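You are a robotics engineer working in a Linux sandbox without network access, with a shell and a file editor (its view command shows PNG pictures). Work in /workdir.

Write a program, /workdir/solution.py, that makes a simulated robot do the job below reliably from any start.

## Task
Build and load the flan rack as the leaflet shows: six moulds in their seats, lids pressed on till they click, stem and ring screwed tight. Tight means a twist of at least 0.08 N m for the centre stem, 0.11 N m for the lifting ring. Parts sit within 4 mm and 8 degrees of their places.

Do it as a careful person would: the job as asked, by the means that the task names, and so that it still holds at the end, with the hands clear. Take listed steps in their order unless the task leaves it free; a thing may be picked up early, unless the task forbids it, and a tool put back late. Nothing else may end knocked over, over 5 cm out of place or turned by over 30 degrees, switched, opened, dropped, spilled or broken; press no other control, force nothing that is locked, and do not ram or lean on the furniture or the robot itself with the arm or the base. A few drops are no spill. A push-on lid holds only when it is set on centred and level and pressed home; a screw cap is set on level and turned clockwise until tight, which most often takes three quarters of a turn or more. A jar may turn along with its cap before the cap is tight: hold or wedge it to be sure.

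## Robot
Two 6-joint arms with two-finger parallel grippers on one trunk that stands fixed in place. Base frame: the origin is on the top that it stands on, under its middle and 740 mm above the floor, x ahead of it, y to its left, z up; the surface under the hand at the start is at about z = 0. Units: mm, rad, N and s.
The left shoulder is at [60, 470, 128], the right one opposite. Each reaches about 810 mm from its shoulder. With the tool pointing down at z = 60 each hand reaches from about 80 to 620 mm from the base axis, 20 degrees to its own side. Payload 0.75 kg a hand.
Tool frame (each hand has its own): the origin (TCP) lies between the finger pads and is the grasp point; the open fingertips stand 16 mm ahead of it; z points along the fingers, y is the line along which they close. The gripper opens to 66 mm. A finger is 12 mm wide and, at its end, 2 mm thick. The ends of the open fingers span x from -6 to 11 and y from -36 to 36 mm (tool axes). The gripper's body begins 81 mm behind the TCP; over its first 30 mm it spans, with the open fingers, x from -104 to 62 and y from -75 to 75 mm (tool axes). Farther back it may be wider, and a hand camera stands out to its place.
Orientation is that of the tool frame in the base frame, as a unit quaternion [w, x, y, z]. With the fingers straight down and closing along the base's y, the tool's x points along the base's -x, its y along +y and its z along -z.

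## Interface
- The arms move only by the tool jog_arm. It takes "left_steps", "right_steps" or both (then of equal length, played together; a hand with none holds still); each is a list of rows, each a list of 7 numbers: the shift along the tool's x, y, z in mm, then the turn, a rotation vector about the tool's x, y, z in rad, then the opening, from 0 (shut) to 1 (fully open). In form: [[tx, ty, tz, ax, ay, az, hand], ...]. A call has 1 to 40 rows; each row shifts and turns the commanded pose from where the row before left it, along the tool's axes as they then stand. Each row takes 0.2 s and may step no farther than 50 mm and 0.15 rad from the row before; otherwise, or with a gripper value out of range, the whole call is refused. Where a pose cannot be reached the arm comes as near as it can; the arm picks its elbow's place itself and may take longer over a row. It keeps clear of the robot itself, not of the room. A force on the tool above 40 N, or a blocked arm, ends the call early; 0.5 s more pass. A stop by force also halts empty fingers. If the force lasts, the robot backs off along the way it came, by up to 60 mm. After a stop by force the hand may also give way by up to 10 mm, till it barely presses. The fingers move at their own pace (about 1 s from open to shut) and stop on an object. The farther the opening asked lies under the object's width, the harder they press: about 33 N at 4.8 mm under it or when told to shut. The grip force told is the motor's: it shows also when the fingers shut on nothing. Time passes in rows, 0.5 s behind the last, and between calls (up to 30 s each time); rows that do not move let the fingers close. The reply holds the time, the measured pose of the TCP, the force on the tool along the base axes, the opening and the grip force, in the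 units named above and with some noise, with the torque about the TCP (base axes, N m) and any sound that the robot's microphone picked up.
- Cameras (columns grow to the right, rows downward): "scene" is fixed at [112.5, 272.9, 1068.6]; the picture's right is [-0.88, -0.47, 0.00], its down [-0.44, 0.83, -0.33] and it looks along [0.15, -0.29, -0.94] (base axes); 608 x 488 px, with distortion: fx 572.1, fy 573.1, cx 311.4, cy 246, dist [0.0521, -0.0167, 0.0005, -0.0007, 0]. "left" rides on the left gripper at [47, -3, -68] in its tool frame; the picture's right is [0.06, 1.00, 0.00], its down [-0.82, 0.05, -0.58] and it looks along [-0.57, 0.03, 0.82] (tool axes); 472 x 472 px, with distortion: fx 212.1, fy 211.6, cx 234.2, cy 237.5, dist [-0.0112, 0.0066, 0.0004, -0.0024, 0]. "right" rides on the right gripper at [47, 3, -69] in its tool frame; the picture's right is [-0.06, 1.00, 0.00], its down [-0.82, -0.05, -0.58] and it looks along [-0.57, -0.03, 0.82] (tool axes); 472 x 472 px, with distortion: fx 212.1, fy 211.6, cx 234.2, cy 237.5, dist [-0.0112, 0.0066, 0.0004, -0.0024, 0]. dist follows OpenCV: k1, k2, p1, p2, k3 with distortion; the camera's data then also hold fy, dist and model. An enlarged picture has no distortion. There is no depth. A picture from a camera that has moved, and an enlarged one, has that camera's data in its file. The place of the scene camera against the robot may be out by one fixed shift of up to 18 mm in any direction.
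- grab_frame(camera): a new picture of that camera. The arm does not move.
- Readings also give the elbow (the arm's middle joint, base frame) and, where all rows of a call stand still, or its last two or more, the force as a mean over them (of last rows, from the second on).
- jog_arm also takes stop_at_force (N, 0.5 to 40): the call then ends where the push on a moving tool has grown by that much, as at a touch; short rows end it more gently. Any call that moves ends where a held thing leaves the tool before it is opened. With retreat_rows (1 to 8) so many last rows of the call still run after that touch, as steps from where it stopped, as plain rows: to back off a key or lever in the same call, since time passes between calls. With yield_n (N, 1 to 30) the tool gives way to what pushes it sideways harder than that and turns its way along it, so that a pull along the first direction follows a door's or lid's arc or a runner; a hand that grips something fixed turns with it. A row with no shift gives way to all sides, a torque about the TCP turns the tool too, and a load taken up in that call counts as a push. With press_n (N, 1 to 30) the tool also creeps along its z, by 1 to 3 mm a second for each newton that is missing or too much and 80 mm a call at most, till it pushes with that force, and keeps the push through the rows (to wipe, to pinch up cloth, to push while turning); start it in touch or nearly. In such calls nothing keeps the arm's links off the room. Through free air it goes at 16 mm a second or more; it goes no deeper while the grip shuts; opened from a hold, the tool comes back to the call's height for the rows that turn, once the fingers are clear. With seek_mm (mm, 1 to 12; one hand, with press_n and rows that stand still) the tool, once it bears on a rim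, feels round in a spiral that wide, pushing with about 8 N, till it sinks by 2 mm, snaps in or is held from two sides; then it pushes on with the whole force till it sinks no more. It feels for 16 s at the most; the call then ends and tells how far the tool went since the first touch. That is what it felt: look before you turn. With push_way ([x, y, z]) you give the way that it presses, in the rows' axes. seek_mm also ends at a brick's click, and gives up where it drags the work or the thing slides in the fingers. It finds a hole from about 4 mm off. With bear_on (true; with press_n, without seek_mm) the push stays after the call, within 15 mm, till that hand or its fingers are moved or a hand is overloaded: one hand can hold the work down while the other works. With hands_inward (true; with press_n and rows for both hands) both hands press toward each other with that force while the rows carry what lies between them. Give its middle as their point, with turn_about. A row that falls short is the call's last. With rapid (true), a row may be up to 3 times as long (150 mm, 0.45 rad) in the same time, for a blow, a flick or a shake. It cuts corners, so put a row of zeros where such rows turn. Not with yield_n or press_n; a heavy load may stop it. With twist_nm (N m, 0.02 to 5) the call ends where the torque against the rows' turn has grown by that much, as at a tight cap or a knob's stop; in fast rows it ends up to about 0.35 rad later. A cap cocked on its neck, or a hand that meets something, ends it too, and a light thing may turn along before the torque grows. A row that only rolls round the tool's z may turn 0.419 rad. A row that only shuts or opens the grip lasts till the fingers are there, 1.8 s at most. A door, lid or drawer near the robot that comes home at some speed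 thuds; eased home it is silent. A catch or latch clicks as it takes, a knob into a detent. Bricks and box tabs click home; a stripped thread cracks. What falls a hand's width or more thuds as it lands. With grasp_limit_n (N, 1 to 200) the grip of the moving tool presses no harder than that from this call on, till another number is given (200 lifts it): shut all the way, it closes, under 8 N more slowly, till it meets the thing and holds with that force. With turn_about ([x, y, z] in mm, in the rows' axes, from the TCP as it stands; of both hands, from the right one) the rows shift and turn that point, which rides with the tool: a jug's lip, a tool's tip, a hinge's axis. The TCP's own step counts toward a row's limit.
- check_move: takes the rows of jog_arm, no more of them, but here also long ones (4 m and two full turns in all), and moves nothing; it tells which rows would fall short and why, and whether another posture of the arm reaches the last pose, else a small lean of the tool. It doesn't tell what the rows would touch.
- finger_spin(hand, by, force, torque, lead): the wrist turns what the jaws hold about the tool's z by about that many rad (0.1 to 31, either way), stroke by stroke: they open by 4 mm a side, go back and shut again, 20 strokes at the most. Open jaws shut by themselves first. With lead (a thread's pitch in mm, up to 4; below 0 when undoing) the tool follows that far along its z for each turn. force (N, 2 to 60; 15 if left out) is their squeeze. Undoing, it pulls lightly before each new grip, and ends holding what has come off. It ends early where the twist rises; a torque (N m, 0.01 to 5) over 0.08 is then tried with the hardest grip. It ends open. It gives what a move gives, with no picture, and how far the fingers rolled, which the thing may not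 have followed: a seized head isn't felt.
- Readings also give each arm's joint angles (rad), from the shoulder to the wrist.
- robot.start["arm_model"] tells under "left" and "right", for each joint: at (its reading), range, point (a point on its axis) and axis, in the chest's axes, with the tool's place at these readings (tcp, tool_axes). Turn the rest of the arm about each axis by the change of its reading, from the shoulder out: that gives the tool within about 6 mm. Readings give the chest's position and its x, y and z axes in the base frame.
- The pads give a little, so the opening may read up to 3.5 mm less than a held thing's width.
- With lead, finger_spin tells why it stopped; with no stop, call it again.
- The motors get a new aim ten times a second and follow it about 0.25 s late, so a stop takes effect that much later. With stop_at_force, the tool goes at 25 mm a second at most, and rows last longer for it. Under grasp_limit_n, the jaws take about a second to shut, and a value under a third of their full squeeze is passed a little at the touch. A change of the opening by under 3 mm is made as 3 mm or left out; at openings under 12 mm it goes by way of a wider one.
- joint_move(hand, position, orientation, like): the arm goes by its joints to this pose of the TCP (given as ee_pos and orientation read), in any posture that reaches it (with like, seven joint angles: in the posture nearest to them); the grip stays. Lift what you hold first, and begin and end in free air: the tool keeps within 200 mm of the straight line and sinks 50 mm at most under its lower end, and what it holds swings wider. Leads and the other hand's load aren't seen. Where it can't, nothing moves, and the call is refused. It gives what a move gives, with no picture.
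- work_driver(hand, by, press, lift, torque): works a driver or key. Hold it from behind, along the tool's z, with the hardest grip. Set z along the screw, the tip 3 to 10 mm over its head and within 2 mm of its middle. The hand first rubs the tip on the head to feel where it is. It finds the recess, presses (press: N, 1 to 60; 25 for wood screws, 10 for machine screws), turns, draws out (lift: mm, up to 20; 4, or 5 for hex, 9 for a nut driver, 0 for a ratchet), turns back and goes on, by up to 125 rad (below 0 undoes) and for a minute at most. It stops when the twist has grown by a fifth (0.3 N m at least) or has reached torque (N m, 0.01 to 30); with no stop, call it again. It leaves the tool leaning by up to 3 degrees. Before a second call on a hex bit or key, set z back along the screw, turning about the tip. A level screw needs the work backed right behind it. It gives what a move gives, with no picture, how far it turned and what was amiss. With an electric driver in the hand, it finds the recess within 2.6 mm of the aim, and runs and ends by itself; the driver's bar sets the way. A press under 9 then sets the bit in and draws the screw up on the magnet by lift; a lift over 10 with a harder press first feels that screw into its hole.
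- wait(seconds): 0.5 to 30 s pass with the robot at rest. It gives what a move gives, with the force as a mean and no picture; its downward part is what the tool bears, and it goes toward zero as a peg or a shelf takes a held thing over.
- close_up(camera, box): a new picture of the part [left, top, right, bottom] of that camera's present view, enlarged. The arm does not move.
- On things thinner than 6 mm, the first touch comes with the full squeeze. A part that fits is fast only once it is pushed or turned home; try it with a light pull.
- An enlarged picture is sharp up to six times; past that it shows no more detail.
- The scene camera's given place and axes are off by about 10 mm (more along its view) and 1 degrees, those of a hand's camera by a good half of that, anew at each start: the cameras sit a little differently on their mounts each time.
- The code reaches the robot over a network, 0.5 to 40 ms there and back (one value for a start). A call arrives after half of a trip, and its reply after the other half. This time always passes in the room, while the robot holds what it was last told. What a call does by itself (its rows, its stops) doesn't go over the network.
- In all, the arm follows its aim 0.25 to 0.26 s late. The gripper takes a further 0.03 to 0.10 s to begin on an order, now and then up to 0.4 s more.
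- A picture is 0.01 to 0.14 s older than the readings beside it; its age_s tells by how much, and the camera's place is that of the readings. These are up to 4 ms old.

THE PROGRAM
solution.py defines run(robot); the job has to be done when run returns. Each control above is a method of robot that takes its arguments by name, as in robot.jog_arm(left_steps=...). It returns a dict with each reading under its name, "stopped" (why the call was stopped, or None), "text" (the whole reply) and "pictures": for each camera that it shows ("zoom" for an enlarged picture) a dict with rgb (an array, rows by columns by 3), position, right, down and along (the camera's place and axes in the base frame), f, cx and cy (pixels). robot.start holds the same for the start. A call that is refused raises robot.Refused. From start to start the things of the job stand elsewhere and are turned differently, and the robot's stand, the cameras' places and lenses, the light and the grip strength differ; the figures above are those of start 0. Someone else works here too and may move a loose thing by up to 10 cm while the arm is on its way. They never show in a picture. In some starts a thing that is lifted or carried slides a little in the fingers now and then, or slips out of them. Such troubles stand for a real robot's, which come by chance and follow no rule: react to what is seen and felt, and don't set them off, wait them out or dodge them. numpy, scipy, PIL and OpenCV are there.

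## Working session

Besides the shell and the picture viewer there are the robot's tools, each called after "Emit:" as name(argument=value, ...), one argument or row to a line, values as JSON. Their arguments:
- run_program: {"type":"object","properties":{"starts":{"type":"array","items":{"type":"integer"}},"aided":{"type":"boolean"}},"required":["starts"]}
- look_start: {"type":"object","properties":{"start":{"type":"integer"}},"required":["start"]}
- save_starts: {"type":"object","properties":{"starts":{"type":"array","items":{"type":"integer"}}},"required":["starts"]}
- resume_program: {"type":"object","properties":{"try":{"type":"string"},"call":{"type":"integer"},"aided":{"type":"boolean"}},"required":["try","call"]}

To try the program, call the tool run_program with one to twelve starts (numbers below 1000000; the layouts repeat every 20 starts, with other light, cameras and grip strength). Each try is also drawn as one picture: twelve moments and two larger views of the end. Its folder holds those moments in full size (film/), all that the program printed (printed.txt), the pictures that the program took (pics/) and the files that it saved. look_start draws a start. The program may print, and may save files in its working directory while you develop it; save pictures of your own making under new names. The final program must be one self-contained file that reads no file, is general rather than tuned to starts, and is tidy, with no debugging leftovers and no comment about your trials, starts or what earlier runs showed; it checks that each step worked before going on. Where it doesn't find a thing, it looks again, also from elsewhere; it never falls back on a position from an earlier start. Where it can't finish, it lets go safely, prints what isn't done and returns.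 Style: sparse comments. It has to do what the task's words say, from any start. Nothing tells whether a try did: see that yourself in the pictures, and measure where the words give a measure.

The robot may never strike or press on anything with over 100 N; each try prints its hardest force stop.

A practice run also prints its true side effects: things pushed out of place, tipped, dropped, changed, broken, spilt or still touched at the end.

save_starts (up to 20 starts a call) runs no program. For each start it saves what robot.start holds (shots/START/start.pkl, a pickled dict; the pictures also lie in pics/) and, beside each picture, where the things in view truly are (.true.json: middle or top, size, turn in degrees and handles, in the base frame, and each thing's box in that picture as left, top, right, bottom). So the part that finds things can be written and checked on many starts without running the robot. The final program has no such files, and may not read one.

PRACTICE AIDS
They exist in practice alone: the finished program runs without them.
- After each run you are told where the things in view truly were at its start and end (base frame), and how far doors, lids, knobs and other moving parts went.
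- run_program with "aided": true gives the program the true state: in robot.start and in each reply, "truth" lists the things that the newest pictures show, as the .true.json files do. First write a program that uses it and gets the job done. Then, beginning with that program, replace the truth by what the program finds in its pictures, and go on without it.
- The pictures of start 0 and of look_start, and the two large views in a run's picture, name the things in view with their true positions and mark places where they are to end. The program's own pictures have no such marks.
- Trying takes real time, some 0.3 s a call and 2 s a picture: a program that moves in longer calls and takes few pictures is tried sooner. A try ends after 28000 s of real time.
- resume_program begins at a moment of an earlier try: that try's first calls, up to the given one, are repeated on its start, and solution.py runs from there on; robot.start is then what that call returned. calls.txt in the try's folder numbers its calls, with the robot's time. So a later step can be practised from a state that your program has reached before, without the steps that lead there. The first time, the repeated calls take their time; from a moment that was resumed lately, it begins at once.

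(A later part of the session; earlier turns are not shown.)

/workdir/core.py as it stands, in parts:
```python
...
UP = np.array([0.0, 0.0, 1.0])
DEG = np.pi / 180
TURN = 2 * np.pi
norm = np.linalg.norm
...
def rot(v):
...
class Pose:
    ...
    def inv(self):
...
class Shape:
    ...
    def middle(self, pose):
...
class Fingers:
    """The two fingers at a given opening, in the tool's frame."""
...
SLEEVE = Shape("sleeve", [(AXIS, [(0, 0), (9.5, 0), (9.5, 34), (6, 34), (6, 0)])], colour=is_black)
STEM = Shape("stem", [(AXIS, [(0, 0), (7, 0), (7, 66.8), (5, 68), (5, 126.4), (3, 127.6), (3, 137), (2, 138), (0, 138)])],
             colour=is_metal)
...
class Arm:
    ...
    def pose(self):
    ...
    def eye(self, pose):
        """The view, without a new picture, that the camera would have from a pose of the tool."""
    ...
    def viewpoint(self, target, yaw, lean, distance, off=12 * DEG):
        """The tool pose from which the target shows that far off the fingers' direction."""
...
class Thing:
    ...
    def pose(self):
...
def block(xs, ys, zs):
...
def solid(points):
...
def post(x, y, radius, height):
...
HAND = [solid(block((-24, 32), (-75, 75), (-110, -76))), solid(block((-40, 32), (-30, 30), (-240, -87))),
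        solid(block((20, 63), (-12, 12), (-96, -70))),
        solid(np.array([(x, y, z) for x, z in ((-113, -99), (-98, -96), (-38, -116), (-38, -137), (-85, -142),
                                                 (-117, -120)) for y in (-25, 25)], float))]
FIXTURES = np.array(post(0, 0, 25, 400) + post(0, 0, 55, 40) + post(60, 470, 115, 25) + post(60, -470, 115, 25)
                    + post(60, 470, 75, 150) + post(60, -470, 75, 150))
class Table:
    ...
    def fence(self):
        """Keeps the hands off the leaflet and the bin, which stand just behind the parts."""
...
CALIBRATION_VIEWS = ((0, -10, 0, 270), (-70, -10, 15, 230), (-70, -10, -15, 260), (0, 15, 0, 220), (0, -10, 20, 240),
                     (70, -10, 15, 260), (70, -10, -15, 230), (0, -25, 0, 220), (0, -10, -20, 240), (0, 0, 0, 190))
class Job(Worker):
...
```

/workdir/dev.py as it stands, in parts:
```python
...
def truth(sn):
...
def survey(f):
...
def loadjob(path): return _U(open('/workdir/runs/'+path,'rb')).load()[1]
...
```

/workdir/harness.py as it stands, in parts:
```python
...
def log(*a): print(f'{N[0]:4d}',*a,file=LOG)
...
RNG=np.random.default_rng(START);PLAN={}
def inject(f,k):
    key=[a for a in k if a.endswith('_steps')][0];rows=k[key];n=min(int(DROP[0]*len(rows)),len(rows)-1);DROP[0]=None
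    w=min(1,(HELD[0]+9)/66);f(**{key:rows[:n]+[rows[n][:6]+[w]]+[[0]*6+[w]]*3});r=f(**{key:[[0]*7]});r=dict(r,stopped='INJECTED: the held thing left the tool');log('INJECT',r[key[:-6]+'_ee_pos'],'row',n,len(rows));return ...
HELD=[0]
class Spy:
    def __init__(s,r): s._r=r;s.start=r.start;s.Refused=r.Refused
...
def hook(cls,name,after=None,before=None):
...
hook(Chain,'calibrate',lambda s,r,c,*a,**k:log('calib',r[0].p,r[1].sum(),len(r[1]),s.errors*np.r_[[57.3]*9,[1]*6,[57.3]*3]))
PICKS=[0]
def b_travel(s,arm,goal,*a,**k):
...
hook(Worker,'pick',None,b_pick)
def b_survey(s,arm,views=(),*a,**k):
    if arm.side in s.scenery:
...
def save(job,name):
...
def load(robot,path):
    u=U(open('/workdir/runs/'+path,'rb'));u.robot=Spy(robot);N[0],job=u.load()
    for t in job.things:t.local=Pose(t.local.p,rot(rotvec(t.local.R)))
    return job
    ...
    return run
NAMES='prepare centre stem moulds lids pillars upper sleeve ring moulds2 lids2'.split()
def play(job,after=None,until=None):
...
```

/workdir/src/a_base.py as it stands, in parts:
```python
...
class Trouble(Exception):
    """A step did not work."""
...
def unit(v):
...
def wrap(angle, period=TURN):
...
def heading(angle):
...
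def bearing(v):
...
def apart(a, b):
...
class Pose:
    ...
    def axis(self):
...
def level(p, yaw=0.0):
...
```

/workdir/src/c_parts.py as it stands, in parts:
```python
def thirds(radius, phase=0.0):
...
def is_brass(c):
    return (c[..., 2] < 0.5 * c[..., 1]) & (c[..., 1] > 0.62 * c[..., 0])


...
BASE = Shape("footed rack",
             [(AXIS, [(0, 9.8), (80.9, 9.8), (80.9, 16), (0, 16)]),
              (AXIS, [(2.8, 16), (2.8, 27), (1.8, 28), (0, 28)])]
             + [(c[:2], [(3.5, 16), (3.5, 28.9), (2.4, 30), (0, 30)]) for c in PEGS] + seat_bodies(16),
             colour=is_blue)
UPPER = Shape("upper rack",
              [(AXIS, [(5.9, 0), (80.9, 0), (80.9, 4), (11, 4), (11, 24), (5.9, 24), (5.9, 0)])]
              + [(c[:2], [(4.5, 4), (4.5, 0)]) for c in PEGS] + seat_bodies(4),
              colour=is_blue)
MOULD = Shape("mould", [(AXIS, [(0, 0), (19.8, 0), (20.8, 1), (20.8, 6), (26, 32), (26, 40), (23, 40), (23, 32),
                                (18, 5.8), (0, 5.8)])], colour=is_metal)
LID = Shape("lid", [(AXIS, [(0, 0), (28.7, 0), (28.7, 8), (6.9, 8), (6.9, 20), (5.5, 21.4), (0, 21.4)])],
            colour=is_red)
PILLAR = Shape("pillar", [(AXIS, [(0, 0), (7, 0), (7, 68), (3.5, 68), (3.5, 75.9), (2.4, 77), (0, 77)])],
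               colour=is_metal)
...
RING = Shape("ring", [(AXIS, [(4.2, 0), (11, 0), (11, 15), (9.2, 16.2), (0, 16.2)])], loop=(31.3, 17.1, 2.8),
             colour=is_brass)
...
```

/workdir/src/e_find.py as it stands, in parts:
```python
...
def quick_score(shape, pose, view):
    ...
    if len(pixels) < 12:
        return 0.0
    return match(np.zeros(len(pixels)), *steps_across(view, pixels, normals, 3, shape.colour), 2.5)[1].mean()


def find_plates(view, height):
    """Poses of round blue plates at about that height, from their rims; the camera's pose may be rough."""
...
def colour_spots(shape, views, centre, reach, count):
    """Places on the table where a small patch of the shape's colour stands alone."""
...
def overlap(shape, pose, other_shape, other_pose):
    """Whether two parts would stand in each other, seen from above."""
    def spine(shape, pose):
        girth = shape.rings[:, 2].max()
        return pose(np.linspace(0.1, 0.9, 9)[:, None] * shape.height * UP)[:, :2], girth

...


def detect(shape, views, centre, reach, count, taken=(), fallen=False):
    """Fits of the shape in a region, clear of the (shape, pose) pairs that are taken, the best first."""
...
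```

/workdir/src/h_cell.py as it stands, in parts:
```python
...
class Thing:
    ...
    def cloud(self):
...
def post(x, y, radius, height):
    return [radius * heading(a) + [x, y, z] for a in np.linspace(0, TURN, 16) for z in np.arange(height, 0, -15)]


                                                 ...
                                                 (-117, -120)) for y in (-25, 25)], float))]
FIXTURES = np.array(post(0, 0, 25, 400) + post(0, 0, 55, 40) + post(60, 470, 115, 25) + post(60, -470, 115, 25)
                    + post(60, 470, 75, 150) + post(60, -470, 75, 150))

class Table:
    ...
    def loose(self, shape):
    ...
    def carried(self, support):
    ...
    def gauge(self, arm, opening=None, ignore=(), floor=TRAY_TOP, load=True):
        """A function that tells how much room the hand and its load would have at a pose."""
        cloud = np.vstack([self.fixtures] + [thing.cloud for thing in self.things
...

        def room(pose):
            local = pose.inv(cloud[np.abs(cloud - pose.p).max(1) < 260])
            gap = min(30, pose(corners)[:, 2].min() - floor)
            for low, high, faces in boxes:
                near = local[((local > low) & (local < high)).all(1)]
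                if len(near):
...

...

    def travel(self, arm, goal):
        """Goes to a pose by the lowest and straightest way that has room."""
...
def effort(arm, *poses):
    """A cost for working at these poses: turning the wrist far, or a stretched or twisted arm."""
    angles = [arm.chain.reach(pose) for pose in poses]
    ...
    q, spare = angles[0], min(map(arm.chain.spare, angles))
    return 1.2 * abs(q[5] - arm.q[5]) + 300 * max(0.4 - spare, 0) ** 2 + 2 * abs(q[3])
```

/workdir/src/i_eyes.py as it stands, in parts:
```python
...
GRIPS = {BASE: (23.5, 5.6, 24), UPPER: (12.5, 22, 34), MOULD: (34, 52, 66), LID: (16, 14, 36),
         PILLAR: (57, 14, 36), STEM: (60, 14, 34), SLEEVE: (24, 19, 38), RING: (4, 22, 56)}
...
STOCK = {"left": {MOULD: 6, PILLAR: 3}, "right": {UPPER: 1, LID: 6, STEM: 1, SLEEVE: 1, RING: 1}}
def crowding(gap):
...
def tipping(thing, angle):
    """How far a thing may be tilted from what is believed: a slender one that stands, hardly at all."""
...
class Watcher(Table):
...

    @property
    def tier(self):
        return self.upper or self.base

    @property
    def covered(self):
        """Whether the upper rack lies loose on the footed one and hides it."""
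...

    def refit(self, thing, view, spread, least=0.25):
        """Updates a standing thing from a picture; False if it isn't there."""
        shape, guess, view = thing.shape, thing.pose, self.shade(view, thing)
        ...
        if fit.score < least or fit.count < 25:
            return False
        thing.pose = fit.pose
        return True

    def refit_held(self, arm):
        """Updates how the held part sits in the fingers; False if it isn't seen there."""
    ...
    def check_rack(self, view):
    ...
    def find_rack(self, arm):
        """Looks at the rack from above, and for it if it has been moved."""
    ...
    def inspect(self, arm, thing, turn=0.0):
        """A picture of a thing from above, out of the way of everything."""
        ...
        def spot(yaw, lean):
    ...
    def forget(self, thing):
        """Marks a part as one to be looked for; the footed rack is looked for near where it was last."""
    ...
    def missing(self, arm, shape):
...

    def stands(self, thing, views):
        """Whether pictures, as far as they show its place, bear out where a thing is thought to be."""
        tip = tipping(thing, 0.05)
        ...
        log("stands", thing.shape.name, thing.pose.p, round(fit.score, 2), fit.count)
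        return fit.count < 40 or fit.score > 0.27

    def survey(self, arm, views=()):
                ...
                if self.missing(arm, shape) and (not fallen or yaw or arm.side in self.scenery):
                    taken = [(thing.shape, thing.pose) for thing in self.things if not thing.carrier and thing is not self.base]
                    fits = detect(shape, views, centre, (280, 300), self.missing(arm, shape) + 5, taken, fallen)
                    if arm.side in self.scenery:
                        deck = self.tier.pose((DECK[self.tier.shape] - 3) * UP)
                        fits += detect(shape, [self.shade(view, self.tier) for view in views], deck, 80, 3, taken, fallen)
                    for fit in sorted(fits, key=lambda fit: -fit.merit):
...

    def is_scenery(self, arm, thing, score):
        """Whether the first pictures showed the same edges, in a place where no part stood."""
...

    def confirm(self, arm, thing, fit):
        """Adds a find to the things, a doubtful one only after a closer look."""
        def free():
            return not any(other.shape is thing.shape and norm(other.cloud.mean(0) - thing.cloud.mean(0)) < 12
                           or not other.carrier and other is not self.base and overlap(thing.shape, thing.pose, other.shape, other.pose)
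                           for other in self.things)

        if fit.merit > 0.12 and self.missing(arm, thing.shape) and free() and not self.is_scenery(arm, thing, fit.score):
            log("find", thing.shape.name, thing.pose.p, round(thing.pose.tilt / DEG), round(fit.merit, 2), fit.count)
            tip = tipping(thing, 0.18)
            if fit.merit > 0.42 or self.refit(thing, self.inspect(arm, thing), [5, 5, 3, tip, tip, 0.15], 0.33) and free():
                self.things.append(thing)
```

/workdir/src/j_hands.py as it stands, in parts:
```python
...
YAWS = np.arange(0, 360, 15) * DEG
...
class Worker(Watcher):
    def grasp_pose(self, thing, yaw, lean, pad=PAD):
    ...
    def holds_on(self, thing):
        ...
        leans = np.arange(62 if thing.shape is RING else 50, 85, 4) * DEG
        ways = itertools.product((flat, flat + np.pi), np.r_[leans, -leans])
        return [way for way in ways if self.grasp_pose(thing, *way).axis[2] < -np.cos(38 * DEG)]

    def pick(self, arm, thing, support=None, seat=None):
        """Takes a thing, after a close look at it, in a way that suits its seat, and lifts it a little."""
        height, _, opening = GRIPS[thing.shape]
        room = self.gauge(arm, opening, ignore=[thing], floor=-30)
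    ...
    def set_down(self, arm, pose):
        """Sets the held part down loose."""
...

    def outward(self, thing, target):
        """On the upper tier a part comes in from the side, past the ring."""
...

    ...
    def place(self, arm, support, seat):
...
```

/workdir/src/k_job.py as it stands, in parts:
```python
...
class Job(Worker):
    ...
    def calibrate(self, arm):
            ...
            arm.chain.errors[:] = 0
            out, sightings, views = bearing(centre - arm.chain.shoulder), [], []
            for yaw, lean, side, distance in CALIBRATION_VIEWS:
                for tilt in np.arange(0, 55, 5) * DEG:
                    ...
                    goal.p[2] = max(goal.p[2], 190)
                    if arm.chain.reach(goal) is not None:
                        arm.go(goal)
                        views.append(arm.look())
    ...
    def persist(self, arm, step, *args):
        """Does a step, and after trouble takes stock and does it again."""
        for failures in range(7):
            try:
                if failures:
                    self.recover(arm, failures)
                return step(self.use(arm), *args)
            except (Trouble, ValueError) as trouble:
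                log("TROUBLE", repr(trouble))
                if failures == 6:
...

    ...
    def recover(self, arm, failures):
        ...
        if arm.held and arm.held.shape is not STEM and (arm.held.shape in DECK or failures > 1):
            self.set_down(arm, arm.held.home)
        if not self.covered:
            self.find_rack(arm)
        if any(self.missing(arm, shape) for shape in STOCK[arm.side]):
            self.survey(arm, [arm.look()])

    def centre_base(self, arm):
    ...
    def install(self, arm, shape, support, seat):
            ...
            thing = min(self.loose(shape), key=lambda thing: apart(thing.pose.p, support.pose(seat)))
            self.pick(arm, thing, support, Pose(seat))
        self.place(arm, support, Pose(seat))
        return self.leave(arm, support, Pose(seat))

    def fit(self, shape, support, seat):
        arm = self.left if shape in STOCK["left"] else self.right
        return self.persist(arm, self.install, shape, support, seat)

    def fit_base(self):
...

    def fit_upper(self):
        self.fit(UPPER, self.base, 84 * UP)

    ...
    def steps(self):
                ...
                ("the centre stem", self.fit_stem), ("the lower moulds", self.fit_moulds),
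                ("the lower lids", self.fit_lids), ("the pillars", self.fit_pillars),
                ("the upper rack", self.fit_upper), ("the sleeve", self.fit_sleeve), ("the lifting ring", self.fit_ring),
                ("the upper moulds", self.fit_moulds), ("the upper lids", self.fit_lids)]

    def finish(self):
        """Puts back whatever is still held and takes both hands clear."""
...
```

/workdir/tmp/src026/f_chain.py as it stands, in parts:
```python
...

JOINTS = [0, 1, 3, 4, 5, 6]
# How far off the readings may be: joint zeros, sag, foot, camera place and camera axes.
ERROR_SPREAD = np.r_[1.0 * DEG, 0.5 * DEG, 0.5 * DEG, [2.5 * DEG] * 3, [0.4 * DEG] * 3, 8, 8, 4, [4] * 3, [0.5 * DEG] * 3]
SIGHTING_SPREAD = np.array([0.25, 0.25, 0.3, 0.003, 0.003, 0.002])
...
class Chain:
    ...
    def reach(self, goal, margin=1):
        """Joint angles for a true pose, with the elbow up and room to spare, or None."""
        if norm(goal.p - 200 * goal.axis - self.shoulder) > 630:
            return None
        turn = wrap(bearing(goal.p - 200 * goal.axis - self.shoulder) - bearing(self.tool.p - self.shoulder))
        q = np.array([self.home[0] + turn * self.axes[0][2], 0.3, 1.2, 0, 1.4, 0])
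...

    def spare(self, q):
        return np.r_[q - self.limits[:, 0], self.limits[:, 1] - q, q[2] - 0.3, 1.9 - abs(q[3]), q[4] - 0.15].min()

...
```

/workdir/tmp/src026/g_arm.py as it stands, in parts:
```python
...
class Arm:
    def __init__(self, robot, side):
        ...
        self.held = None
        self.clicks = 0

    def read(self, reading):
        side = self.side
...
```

```bash
cd /workdir; cut -c1-250 runs/028_start4/log.txt | grep -v '  > ' ; cat > tmp/cm.py <<'E'
from dev import *
from tmp.pole import joints,gap
E
python3 - <<'E'
from dev import *
import collections,re
O=pickle.load(open('runs/028_start4/cm.pkl','rb'))
print(collections.Counter(re.sub(r'[\d.]+','N',o[3])[:200] for o in O).most_common(8))
E
```

```text
   0 170 450 13 BBBBBBBB-BBBBBBBBB
   0 170 450 40 BBBBBBBB--BBBBBBBB
   0 190 450 13 BBBBBBBB.-BBBBBBBB
   0 190 450 40 BBBBBBBB--.BBBBBBB
   0 210 450 13 .BBBBBB..-.BBBBBB.
   0 210 450 40 BBBBBB..--...BBBBB
   0 230 450 13 .........-........
   0 230 450 40 BBBB....--....BBBB
   0 170 370 13 BBBBB..-.BBBBBB...
   0 170 370 40 BBBB...-..BBBBBBBB
   0 200 370 13 .BB....-.....B....
   0 200 370 40 BBB....--....BBBBB
   0 100 0 13 .....-............
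   0 100 0 50 BBB-----......-BBB
   0 130 0 13 .....-............
   0 130 0 50 BBB-----......-...
   0 160 0 13 .....-............
   0 160 0 50 BB.-----x.....-...
   0 190 0 13 .....-............
   0 190 0 50 ...-----x.....-...
   0 190 -40 13 .....-............
   0 190 -40 50 ..-------x-...-...
   0 230 -40 13 ......xxxx........
   0 230 -40 50 ..--------....-...
   0 left hand would fall short: row 2 (row 2: the arm would meet the robot's body; short by 31.0 mm and 0.035 rad; no clear posture reaches the last pose from here)
   0 left hand would fall short: row 2 (row 2: the arm would meet the robot's body; short by 60.0 mm and 0.559 rad; no clear posture reaches the last pose from here)
[('every row is in reach', 221), ("left hand would fall short: row N (row N: the arm would meet the robot's body; short by N mm and N rad; no clear posture reaches the last pose from here)", 76), ("left hand would fall short: row N (row N: the arm would meet the robot's body; short by N mm and N rad; no clear posture reaches the last pose from here; it does with the tool turned by [-N, N, -N] ra", 21), ("left hand would fall short: row N (row N: the arm would meet the robot's body; short by N mm and N rad; no clear posture reaches the last pose from here; it does with the tool turned by [N, N, -N] rad", 17), ("left hand would fall short: row N (row N: the arm would meet the robot's body; short by N mm and N rad; no clear posture reaches the last pose from here; it does with the tool turned by [-N, N, N] rad", 14), ("left hand would fall short: row N (row N: the arm would meet the robot's body; short by N mm and N rad; no clear posture reaches the last pose from here; it does with the tool turned by [N, N, N] rad ", 9), ('left hand would fall short: row N (row N: the arm would meet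 the other arm; short by N mm and N rad; another posture of the arm reaches the last pose)', 4), ('left hand would fall short: row N (row N: the arm would meet the other arm; short by N mm and N rad; no clear posture reaches the last pose from here; it does with the tool turned by [-N, -N, N] rad a', 3)]
```

```bash
cd /workdir; cat > tmp/cm.py <<'E'
from dev import *
O=pickle.load(open('runs/028_start4/cm.pkl','rb'))
j=loadjob('027_start4/ck_prepare.pkl');ch=j.left.chain;ch.errors[:]=0
def joints(q):
    R,p=np.eye(3),np.zeros(3);pts=[]
    for i in range(6):
        a,pt=R@ch.axes[i],R@ch.points[i]+p;pts.append(pt)
        t=rot(a*(q[i]-ch.home[i]));R,p=t@R,t@(p-pt)+pt
    return np.array(pts)
def sep(v,y,name):
    v=np.array(v);y=np.array(y);ts=np.sort(v);e=[((v<=t)!=y).sum() for t in ts];print(name,'errors',min(e),'at',ts[np.argmin(e)].round(1),'max bad',v[y].max().round(1),'min good',v[~y].min().round(1),'good below maxbad',(v[~y]<v[y].max()).sum(),'of',(~y).sum())
A=[o for o in O if o[0][1]>300];y=['body' in o[3] for o in A]
sol=HAND+[solid(s) for s in Fingers(66).sides]
def room(pose,cloud,S=sol):
    l=pose.inv(cloud);return min((l@f[:,:3].T+f[:,3]).max(1).min() for _,f in S)
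sep([room(o[1],FIXTURES) for o in A],y,'now')
for r,h in ((75,150),(60,200),(40,200),(40,160),(40,130),(40,100),(75,200),(75,250),(75,300),(100,150)):
    c=np.array(post(60,470,r,h));sep([room(o[1],c) for o in A],y,(r,h))
def upper(o):
    P=joints(o[2]);return P[1]+np.linspace(0,1,20)[:,None]*(P[2]-P[1])
sep([room(o[1],upper(o)) for o in A],y,'upper')
sep([-o[2][2] for o in A],y,'q2')
sep([apart(o[1](-100*UP),(60,470)) for o in A],y,'body mid')
B=[o for o in O if o[0][1]<300 and 'other' not in o[3]];y=['body' in o[3] for o in B]
def gap(q):
    P=joints(q);s=np.linspace(0,1,20)[:,None];return np.hypot(*(P[2]+s*(P[4]-P[2]))[:,:2].T).min()
sep([min(gap(o[2])-50,room(o[1],FIXTURES)) for o in B],y,'pole')
E
python3 -m tmp.cm
```

```text
now errors 25 at 14.1 max bad 20.6 min good -6.4 good below maxbad 34 of 70
(75, 150) errors 29 at 14.1 max bad 27.4 min good -6.4 good below maxbad 45 of 70
(60, 200) errors 31 at 23.5 max bad 36.1 min good -13.1 good below maxbad 37 of 70
(40, 200) errors 35 at 36.8 max bad 51.6 min good 3.5 good below maxbad 36 of 70
(40, 160) errors 35 at 36.8 max bad 59.2 min good 11.8 good below maxbad 52 of 70
(40, 130) errors 23 at 41.2 max bad 59.2 min good 24.1 good below maxbad 52 of 70
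(40, 100) errors 22 at 43.3 max bad 59.2 min good 25.6 good below maxbad 38 of 70
(75, 200) errors 34 at 12.5 max bad 28.7 min good -18.3 good below maxbad 48 of 70
(75, 250) errors 34 at 9.7 max bad 28.3 min good -13.7 good below maxbad 47 of 70
(75, 300) errors 34 at 19.8 max bad 27.3 min good -13.4 good below maxbad 49 of 70
(100, 150) errors 27 at 7.2 max bad 9.2 min good -14.3 good below maxbad 28 of 70
upper errors 37 at 76.4 max bad 91.6 min good 44.5 good below maxbad 58 of 70
q2 errors 37 at -2.6 max bad -2.4 min good -2.8 good below maxbad 51 of 70
body mid errors 28 at 170.6 max bad 189.4 min good 126.2 good below maxbad 42 of 70
pole errors 3 at -20.8 max bad -7.0 min good -26.8 good below maxbad 10 of 151
```

```bash
cd /workdir; cat > tmp/cm2.py <<'E'
from dev import *
O=pickle.load(open('runs/028_start4/cm.pkl','rb'))
A=[o for o in O if o[0][1]>300];y=np.array(['body' in o[3] for o in A])
F=[solid(s) for s in Fingers(66).sides]
def room(pose,cloud,S):
    l=pose.inv(cloud);return min((l@f[:,:3].T+f[:,3]).max(1).min() for _,f in S)
res=[]
ring=np.array([heading(a) for a in np.linspace(0,TURN,48)])
for r,h in itertools.product((60,75,90,105),(70,100,130,160)):
  for r2,h2 in ((0,0),(45,200),(60,170)):
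    c=np.vstack([r*ring+[60,470,z] for z in range(h,0,-15)]+[r2*ring+[60,470,z] for z in range(h2,0,-15)])
    base=np.array([room(o[1],c,HAND[1:]+F) for o in A])
    for w in (75,90,105):
        S=[solid(block((-24,32),(-w,w),(-110,-76)))]
        v=np.minimum(base,[room(o[1],c,S) for o in A]);ts=np.sort(v);e=[((v<=t)!=y).sum() for t in ts]
        res.append((min(e),(v[~y]<v[y].max()).sum(),r,h,r2,h2,w,ts[np.argmin(e)].round(1),v[y].max().round(1)))
for r in sorted(res)[:10]:print(*r)
E
python3 -m tmp.cm2
```

```text
6 12 105 70 45 200 105 7.2 11.1
7 12 105 70 45 200 90 5.6 11.1
7 13 90 70 0 0 75 18.4 24.4
8 12 105 70 45 200 75 5.6 11.1
9 14 90 70 0 0 90 18.4 24.4
9 15 90 70 0 0 105 18.4 24.4
9 21 105 100 60 170 75 -1.0 5.7
10 18 105 100 45 200 90 2.6 5.7
10 21 105 70 60 170 90 5.6 11.1
11 17 105 100 45 200 75 2.6 5.7
```

```bash
cd /workdir; mkdir -p tmp/src027; cp src/*.py tmp/src027/; python3 - <<'E'
import re
def sub(f,a,b):
    s=open('src/'+f).read();assert s.count(a)==1,(f,a,s.count(a));open('src/'+f,'w').write(s.replace(a,b))
sub('c_parts.py','(c[..., 1] > 0.62 * c[..., 0])','(c[..., 1] > 0.5 * c[..., 0])')
sub('e_find.py','''    """Whether two parts would stand in each other, seen from above."""''','''    """Whether two parts would stand in each other."""''')
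sub('e_find.py','shape.height * UP)[:, :2], girth','shape.height * UP), girth')
sub('f_chain.py','''JOINTS = [0, 1, 3, 4, 5, 6]
''','''JOINTS = [0, 1, 3, 4, 5, 6]
WRIST = -200 * UP  # in the tool's frame
''')
sub('f_chain.py','''        if norm(goal.p - 200 * goal.axis - self.shoulder) > 630:
            return None
        turn = wrap(bearing(goal.p - 200 * goal.axis - self.shoulder) - bearing(self.tool.p - self.shoulder))''','''        if norm(goal(WRIST) - self.shoulder) > 630:
            return None
        turn = wrap(bearing(goal(WRIST) - self.shoulder) - bearing(self.tool.p - self.shoulder))''')
sub('f_chain.py','''    def spare(self, q):''','''    def elbow(self, wrist):
        upper_arm, forearm = norm(self.points[2] - self.shoulder), norm(self.points[4] - self.points[2])
        span, out = norm(wrist - self.shoulder), unit(wrist - self.shoulder)
        along = (upper_arm ** 2 - forearm ** 2 + span ** 2) / (2 * span)
        return self.shoulder + along * out + np.sqrt(max(upper_arm ** 2 - along ** 2, 0)) * unit(UP - out[2] * out)

    def spare(self, q):''')
sub('g_arm.py','''        self.clicks = 0
''','''        self.clicks = 0
        self.setbacks = []  # postures in which the present step has gone wrong
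''')
sub('h_cell.py','''FIXTURES = np.array(post(0, 0, 25, 400) + post(0, 0, 55, 40) + post(60, 470, 115, 25) + post(60, -470, 115, 25)
                    + post(60, 470, 75, 150) + post(60, -470, 75, 150))''','''FIXTURES = np.array(post(0, 0, 25, 460) + post(0, 0, 55, 40) + post(60, 470, 113, 75) + post(60, -470, 113, 75)
                    + post(60, 470, 58, 190) + post(60, -470, 58, 190))''')
sub('h_cell.py','''for a in np.linspace(0, TURN, 16) for z in np.arange(height, 0, -15)]''','''for a in np.arange(0, TURN, 12 / radius) for z in np.arange(height, 0, -15)]''')
sub('h_cell.py','''room the hand and its load would have''','''room the forearm, the hand and its load would have''')
sub('h_cell.py','''
        def room(pose):
            local = pose.inv(cloud[np.abs(cloud - pose.p).max(1) < 260])
            gap = min(30, pose(corners)[:, 2].min() - floor)
''','''        tall = cloud[cloud[:, 2] > 110]

        def room(pose):
            wrist = pose(WRIST)
            forearm = arm.chain.elbow(wrist) - wrist
            along = ((tall - wrist) @ forearm / (forearm @ forearm)).clip(0, 1)
            gap = norm(tall - wrist - along[:, None] * forearm, axis=1).min() - 25
            gap = min(gap, 30, pose(corners)[:, 2].min() - floor)
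            local = pose.inv(cloud[np.abs(cloud - pose.p).max(1) < 260])
''')
sub('h_cell.py','''turning the wrist far, or a stretched or twisted arm."""''','''turning the wrist far, a stretched or twisted arm, or a way that failed."""''')
sub('h_cell.py','''    return 1.2 * abs(q[5] - arm.q[5]) + 300 * max(0.4 - spare, 0) ** 2 + 2 * abs(q[3])''','''    failed = sum(np.exp(-norm(q - setback) ** 2 / 0.35) for setback in arm.setbacks)
    return 1.2 * abs(q[5] - arm.q[5]) + 300 * max(0.4 - spare, 0) ** 2 + 2 * abs(q[3]) + 10 * failed''')
sub('i_eyes.py','''from a picture; False if it isn't there."""''','''from a picture; gives the fit's merit, or 0 if it isn't there."""''')
sub('i_eyes.py','''            return False
        thing.pose = fit.pose
        return True

    def refit_held''','''            return 0
        thing.pose = fit.pose
        return fit.merit

    def refit_held''')
s=open('src/i_eyes.py').read()
s=s[:s.index('    def confirm(')]+'''    def confirm(self, arm, thing, fit):
        """Adds a find to the things if a close look bears it out, and in doubt a second from another side."""
        def free():
            return not any(overlap(thing.shape, thing.pose, *part) for part in self.parts)

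        if fit.merit > 0.12 and self.missing(arm, thing.shape) and free() and not self.is_scenery(arm, thing, fit.score):
            log("find", thing.shape.name, thing.pose.p, round(thing.pose.tilt / DEG), round(fit.merit, 2), fit.count)
            tip = tipping(thing, 0.18)
            merit = self.refit(thing, self.inspect(arm, thing), [5, 5, 3, tip, tip, 0.15], 0.3)
            if 0 < merit < 0.46:
                merit = self.refit(thing, self.inspect(arm, thing, np.sign(thing.pose.p[1])), [2, 2, 2, tip, tip, 0.1], 0.33)
            if merit and free():
                self.things.append(thing)

    def audit(self, arm):
        """Sees whether all that stands on the top tier is still in its place, and forgets what isn't."""
        tops = [(self.carried(thing) or [thing])[0] for thing in self.carried(self.tier) if thing.shape in (MOULD, PILLAR)]
        for turn in (0, 1.3, -1.3):
            view = self.inspect(arm, self.tier, turn) if turn else self.find_rack(arm)
            self.check_rack(view)
            tops = [thing for thing in tops if not self.stands(thing, [view], False)]
            if not tops:
                return True
        for thing in tops:
            self.forget(thing)
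        return False
'''
open('src/i_eyes.py','w').write(s)
sub('i_eyes.py','''    def refit(self, thing, view, spread, least=0.25):''','''    @property
    def parts(self):
        """The shapes and poses of all but the rack's tiers, on which something may have fallen."""
        return [(thing.shape, thing.pose) for thing in self.things if thing not in (self.base, self.upper)]

    def refit(self, thing, view, spread, least=0.25):''')
sub('i_eyes.py','''                    taken = [(thing.shape, thing.pose) for thing in self.things if not thing.carrier and thing is not self.base]
                    fits = detect(shape, views, centre, (280, 300), self.missing(arm, shape) + 5, taken, fallen)''','''                    fits = detect(shape, views, centre, (280, 300), self.missing(arm, shape) + 5, self.parts, fallen)''')
sub('i_eyes.py','deck, 80, 3, taken, fallen)','deck, 80, 3, self.parts, fallen)')
sub('i_eyes.py','''    def stands(self, thing, views):
        """Whether pictures, as far as they show its place, bear out where a thing is thought to be."""''','''    def stands(self, thing, views, if_hidden=True):
        """Whether pictures bear out where a thing is thought to be."""''')
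sub('i_eyes.py','return fit.count < 40 or fit.score > 0.27','return if_hidden if fit.count < 40 else fit.score > 0.27')
sub('j_hands.py','''        ways = itertools.product((flat, flat + np.pi), np.r_[leans, -leans])
        return [way for way in ways if self.grasp_pose(thing, *way).axis[2] < -np.cos(38 * DEG)]
''','''        ways = itertools.product((flat, flat + np.pi), np.r_[leans, -leans])
        ways = [way for way in ways if self.grasp_pose(thing, *way).axis[2] < -np.cos(38 * DEG)]
        if not ways:
            raise Trouble(f"the {thing.shape.name} lies on its head")
        return ways
''')
sub('j_hands.py','''    def outward(self, thing, target):''','''    def put_aside(self, arm):
        """Sets the held part down as it lay, or upright where a wide part first stood and there is room now."""
        thing = arm.held
        if thing.shape in (BASE, UPPER, RING):
            return self.set_down(arm, thing.home)
        room = self.gauge(arm, GRIPS[thing.shape][2], load=False)
        others = np.vstack([other.cloud for other in self.things if other is not thing])
        spots = [pose.p + shift for shape, pose in self.scenery[arm.side][1]
                 if shape in (BASE, MOULD, LID, thing.shape) and pose.tilt < 0.2
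                 for shift in (thirds(45) if shape is BASE else [0])]
        gaps = [norm(others[:, :2] - spot[:2], axis=1).min() - thing.shape.radius for spot in spots]

        def cost(option):
            pose, gap = option
            tools = [pose @ thing.local.inv + rise * UP for rise in (0, 60)]
            return effort(arm, *tools) + crowding(min(gap - 10, *map(room, tools))) + apart(pose.p, thing.pose.p) / 100

        options = [(level(spot, yaw), gap) for spot, gap in zip(spots, gaps) if gap > 5 for yaw in YAWS[::2]]
        self.set_down(arm, min(options, key=cost)[0])

    def outward(self, thing, target):''')
sub('k_job.py','''            out, sightings, views = bearing(centre - arm.chain.shoulder), [], []
''','''            out, room, sightings, views = bearing(centre - arm.chain.shoulder), self.gauge(arm), [], []
''')
sub('k_job.py','''                    if arm.chain.reach(goal) is not None:
                        arm.go(goal)''','''                    if arm.chain.reach(goal) is not None and room(goal) > 10:
                        self.travel(arm, goal)''')
sub('k_job.py','''        for failures in range(7):
            try:
                if failures:
                    self.recover(arm, failures)
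                return step(self.use(arm), *args)
            except (Trouble, ValueError) as trouble:
''','''        arm.setbacks = []
        for failures in range(7):
            try:
                if failures:
                    self.recover(arm, failures)
                self.use(arm)
                if any(self.missing(arm, shape) for shape in STOCK[arm.side]):
                    self.survey(arm, [arm.look()])
                return step(arm, *args)
            except (Trouble, ValueError) as trouble:
                arm.setbacks.append(arm.q)
''')
sub('k_job.py','''            self.set_down(arm, arm.held.home)
        if not self.covered:
            self.find_rack(arm)
        if any(self.missing(arm, shape) for shape in STOCK[arm.side]):
            self.survey(arm, [arm.look()])
''','''            self.put_aside(arm)
        if not self.covered:
            self.find_rack(arm)
''')
sub('k_job.py','''            self.pick(arm, thing, support, Pose(seat))
        self.place(arm, support, Pose(seat))
        return self.leave(arm, support, Pose(seat))

    def fit(self, shape, support, seat):
        arm = self.left if shape in STOCK["left"] else self.right
        return self.persist(arm, self.install, shape, support, seat)
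''','''            self.pick(arm, thing, support if thing.pose.tilt < 45 * DEG or shape is RING else None, Pose(seat))
        thing = arm.held
        if shape is not RING and thing.local.axis[2] > -np.cos(42 * DEG):
            # Held as it lay, the part would have to go in with the hand nearly level.
            self.put_aside(arm)
            self.pick(arm, thing, support, Pose(seat))
        self.place(arm, support, Pose(seat))
        return self.leave(arm, support, Pose(seat))

    def fit(self, shape, support, seat):
        """The part that sits on that seat, which is fetched if there is none."""
        arm = self.left if shape in STOCK["left"] else self.right
        seated = [thing for thing in self.carried(support) if norm(thing.local.p - seat) < 10]
        return seated[0] if seated else self.persist(arm, self.install, shape, support, seat)
''')
sub('k_job.py','''    def fit_upper(self):''','''    def check_tier(self):
        for _ in range(3):
            if self.persist(self.right if self.upper else self.left, self.audit):
                return
            self.fit_moulds()
            self.fit_lids()
            self.fit_pillars()
        raise Trouble("parts keep leaving their places")

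    def fit_upper(self):''')
sub('k_job.py','''("the pillars", self.fit_pillars),
                ("the upper rack", self.fit_upper), ("the sleeve", self.fit_sleeve), ("the lifting ring", self.fit_ring),
                ("the upper moulds", self.fit_moulds), ("the upper lids", self.fit_lids)]''','''("the pillars", self.fit_pillars),
                ("checking the lower tier", self.check_tier), ("the upper rack", self.fit_upper),
                ("the sleeve", self.fit_sleeve), ("the lifting ring", self.fit_ring),
                ("the upper moulds", self.fit_moulds), ("the upper lids", self.fit_lids),
                ("checking the upper tier", self.check_tier)]''')
sub('k_job.py','''                self.set_down(arm, arm.held.home)
            self.park(arm)''','''                self.put_aside(arm)
            self.park(arm)''')
s=open('harness.py').read()
s=s.replace("lids pillars upper sleeve ring moulds2 lids2'","lids pillars check upper sleeve ring moulds2 lids2 check2'")
s=s.replace("    for t in job.things:t.local","    job.left.setbacks=[];job.right.setbacks=[]\n    for t in job.things:t.local")
open('harness.py','w').write(s)
E
./build.sh; cat > tmp/ringspot.py <<'E'
from dev import *
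old=lambda c:(c[...,2]<.5*c[...,1])&(c[...,1]>.62*c[...,0])
for d in sorted(glob.glob('runs/027_*')):
    j=loadjob(d[5:]+'/ck_prepare.pkl');V=j.scenery['right'][0][:10];r=j.loose(RING)[0];p=RING.middle(r.pose);o=[]
    for g in (old,is_brass):
        RING.colour=g;S=colour_spots(RING,V,np.array([300,-250,0.]),(280,300),8);o.append([i for i,s in enumerate(S) if apart(s,p)<25][:1]+[len(S)])
    print(d,p,o)
E
python3 -m tmp.ringspot
```

```text
runs/027_start111 [ 233.29 -142.39   10.7 ] [[0, 2], [0, 2]]
runs/027_start112 [ 182.59 -203.76   13.47] [[0, 1], [0, 1]]
runs/027_start114 [ 248.84 -204.99   14.37] [[0, 1], [0, 1]]
runs/027_start115 [ 304.94 -219.65   16.59] [[0, 1], [0, 2]]
runs/027_start116 [ 234.21 -207.54   12.33] [[0, 1], [0, 1]]
runs/027_start117 [ 283.03 -198.5    16.68] [[0, 1], [0, 1]]
runs/027_start2 [ 269.36 -199.83   10.12] [[0, 1], [0, 1]]
runs/027_start3 [ 268.82 -210.91   16.81] [[0, 1], [0, 1]]
runs/027_start4 [ 211.19 -143.48   13.75] [[0, 2], [0, 2]]
runs/027_start6 [ 250.86 -183.54   13.34] [[0, 1], [0, 1]]
runs/027_start8 [ 255.09 -174.61   16.9 ] [[0, 1], [0, 1]]
runs/027_start9 [ 380.15 -209.49   15.63] [[0, 1], [0, 1]]
```

```bash
cd /workdir; python3 - <<'E'
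s=open('harness.py').read()
a=s.index('def inject');b=s.index('HELD=[0]')
s=s[:a]+'''def inject(f,k):
    key=[a for a in k if a.endswith('_steps')][0];rows=k[key];tilt=DROP[0];DROP[0]=None
    w=min(1,(HELD[0]+9)/66);n=int(np.ceil(abs(tilt)/.14))
    f(**{key:rows+[[0,0,0,0,tilt/max(n,1),0,0]]*n+[[0]*7]*2+[[0]*6+[w]]*4});r=f(**{key:[[0]*7]});r=dict(r,stopped='INJECTED: the held thing left the tool');log('INJECT',r[key[:-6]+'_ee_pos'],'tilt',tilt);return r
'''+s[b:]
a=s.index('PICKS=[0]');b=s.index('def b_survey')
s=s[:a]+'''def b_lift(s,m,*a,**k):
    if s.held and abs(m[2]-34)<1e-6 and s.held.shape in PLAN:
        sh=s.held.shape;PLAN[sh]-=1
        if PLAN[sh]==0: DROP[0]=-{MOULD:1.0,STEM:.25,PILLAR:.35,SLEEVE:.7,LID:.3}.get(sh,0);HELD[0]=GRIPS[sh][1]
hook(Arm,'lift',None,b_lift)
'''+s[b:]
open('harness.py','w').write(s)
E
cat > solution.py <<'E'
import sys; sys.path.insert(0,'/workdir')
from harness import *
@guarded
def run(robot):
    if 100<=START<200:
        for sh,n in [(STEM,1),(MOULD,6),(PILLAR,3),(SLEEVE,1),(RING,1),(LID,6),(BASE,1)]:
            if RNG.uniform()<{MOULD:1,PILLAR:.8,BASE:.2}.get(sh,.5): PLAN[sh]=int(RNG.integers(1,n+1))
        log('PLAN',{k.name:v for k,v in PLAN.items()})
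    play(Job(Spy(robot)),None,None)
E
cat > tmp/calv.py <<'E'
from dev import *
import time
for sn in range(20):
    st=pickle.load(open(f'shots/{sn}/start.pkl','rb'))
    class R: start=st
    j=Job(R);c=np.array([t for t in truth(sn) if t['name'].startswith('footed')][0]['centre'])*[1,1,0];o=[]
    for arm in (j.left,j.right):
        out,room=bearing(c-arm.chain.shoulder),j.gauge(arm);s=''
        for yaw, lean, side, distance in CALIBRATION_VIEWS:
            ch='-'
            for tilt in np.arange(0,55,5)*DEG:
                turn=Pose(c,rot(np.cross(heading(out),UP)*tilt)@rot(heading(out)*side*DEG));goal=turn@arm.viewpoint(0*UP,out+yaw*DEG,lean*DEG,distance);goal.p[2]=max(goal.p[2],190)
                if arm.chain.reach(goal) is not None:
                    if room(goal)>10: ch='.' if ch=='-' else 't';break
                    ch='B'
            s+=ch
        o.append(s)
    print(sn,c,*o)
E
python3 -m tmp.calv
```

```text
0 [307.  53.   0.] .......... ..........
1 [228.  24.   0.] .......... ..........
2 [261.  39.   0.] .......... ..........
3 [279. -85.   0.] .......... ..........
4 [263. 147.   0.] .......... ..........
5 [225.  83.   0.] .......... ..........
6 [286.  25.   0.] .......... ..........
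7 [286.  67.   0.] .......... ..........
8 [262. 105.   0.] .......... ..........
9 [286.  42.   0.] .......... ..........
10 [216. 108.   0.] .t........ ......B...
11 [239.  85.   0.] .......... ..........
12 [223.  84.   0.] .......... ..........
13 [222.  44.   0.] .......... ..........
14 [260. -38.   0.] .......... ..........
15 [320. 124.   0.] .......... ..........
16 [317.  90.   0.] .......... ..........
17 [217.  83.   0.] .t........ ......B...
18 [361. 100.   0.] .......... ..........
19 [212. -35.   0.] .......... ..........
```

```bash
cd /workdir; cp solution.py tmp/sol_batch.py; sed -n 235,239p runs/027_start9/calls.txt | cut -c1-100; cat > solution.py <<'E'
import sys; sys.path.insert(0,'/workdir')
from harness import *
@guarded
def run(robot):
    job=load(robot,'027_start9/sv_237.pkl');job.fence()
    job.fit_moulds();save(job,'moulds')
    log('AUDIT',job.persist(job.left,job.audit))
E
```

```text
235 390.7 s jog_arm
236 390.7 s close_up
237 390.8 s grab_frame
238 394.2 s jog_arm
239 394.2 s close_up
```

Emit:
resume_program(
  try="027_start9",
  call=237,
)

```text
start 9: the program ran to its end; ended at 697 s after 145 calls; force stops 0; side effects: none; picture: runs/029_start9/film.png
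truly, at the start (base frame, mm): footed flan rack middle [286.0, 42.0, 15.0], turned -70.0 degrees; pillar middle [285.0, 240.0, 47.0], turned -90.0 degrees; pillar middle [375.0, 240.0, 47.0], turned -90.0 degrees; pillar middle [465.0, 240.0, 47.0], turned -90.0 degrees; upper flan rack middle [460.0, -80.0, 20.0], turned -90.0 degrees; flan mould middle [292.0, 431.0, 28.0], turned 34.0 degrees; flan mould middle [375.0, 415.0, 28.0], turned -90.0 degrees; flan mould middle [375.0, 327.0, 28.0], turned -90.0 degrees; flan mould middle [470.0, 415.0, 28.0], turned -90.0 degrees; flan mould middle [470.0, 327.0, 28.0], turned -90.0 degrees; stem sleeve middle [420.0, -187.0, 17.0], turned -66.0 degrees; mould lid middle [158.0, -237.0, 11.0], turned -174.0 degrees; mould lid middle [280.0, -397.0, 19.0], turned -90.0 degrees; mould lid middle [375.0, -307.0, 19.0], turned -90.0 degrees; mould lid middle [375.0, -397.0, 19.0], turned -90.0 degrees; mould lid middle [470.0, -307.0, 19.0], turned -90.0 degrees
truly, at the end (base frame, mm): footed flan rack middle [189.0, -2.0, 15.0], turned -31.0 degrees; pillar middle [285.0, 240.0, 47.0], turned -90.0 degrees; pillar middle [375.0, 240.0, 47.0], turned -90.0 degrees; pillar middle [465.0, 240.0, 47.0], turned -90.0 degrees; upper flan rack middle [460.0, -80.0, 20.0], turned -90.0 degrees; flan mould middle [292.0, 431.0, 28.0], turned 34.0 degrees; flan mould middle [166.0, 39.0, 36.0], turned 153.0 degrees; flan mould middle [385.0, 430.0, 28.0], turned -105.0 degrees; flan mould middle [165.0, -41.0, 36.0], turned 107.0 degrees; flan mould middle [470.0, 415.0, 28.0], turned -90.0 degrees; flan mould middle [236.0, -4.0, 36.0], turned -1.0 degrees; stem sleeve middle [420.0, -187.0, 17.0], turned -66.0 degrees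; mould lid middle [158.0, -237.0, 11.0], turned -174.0 degrees; mould lid middle [280.0, -397.0, 19.0], turned -90.0 degrees; mould lid middle [375.0, -307.0, 19.0], turned -90.0 degrees; mould lid middle [375.0, -397.0, 19.0], turned -90.0 degrees
the mould is not where it was: looking again
```

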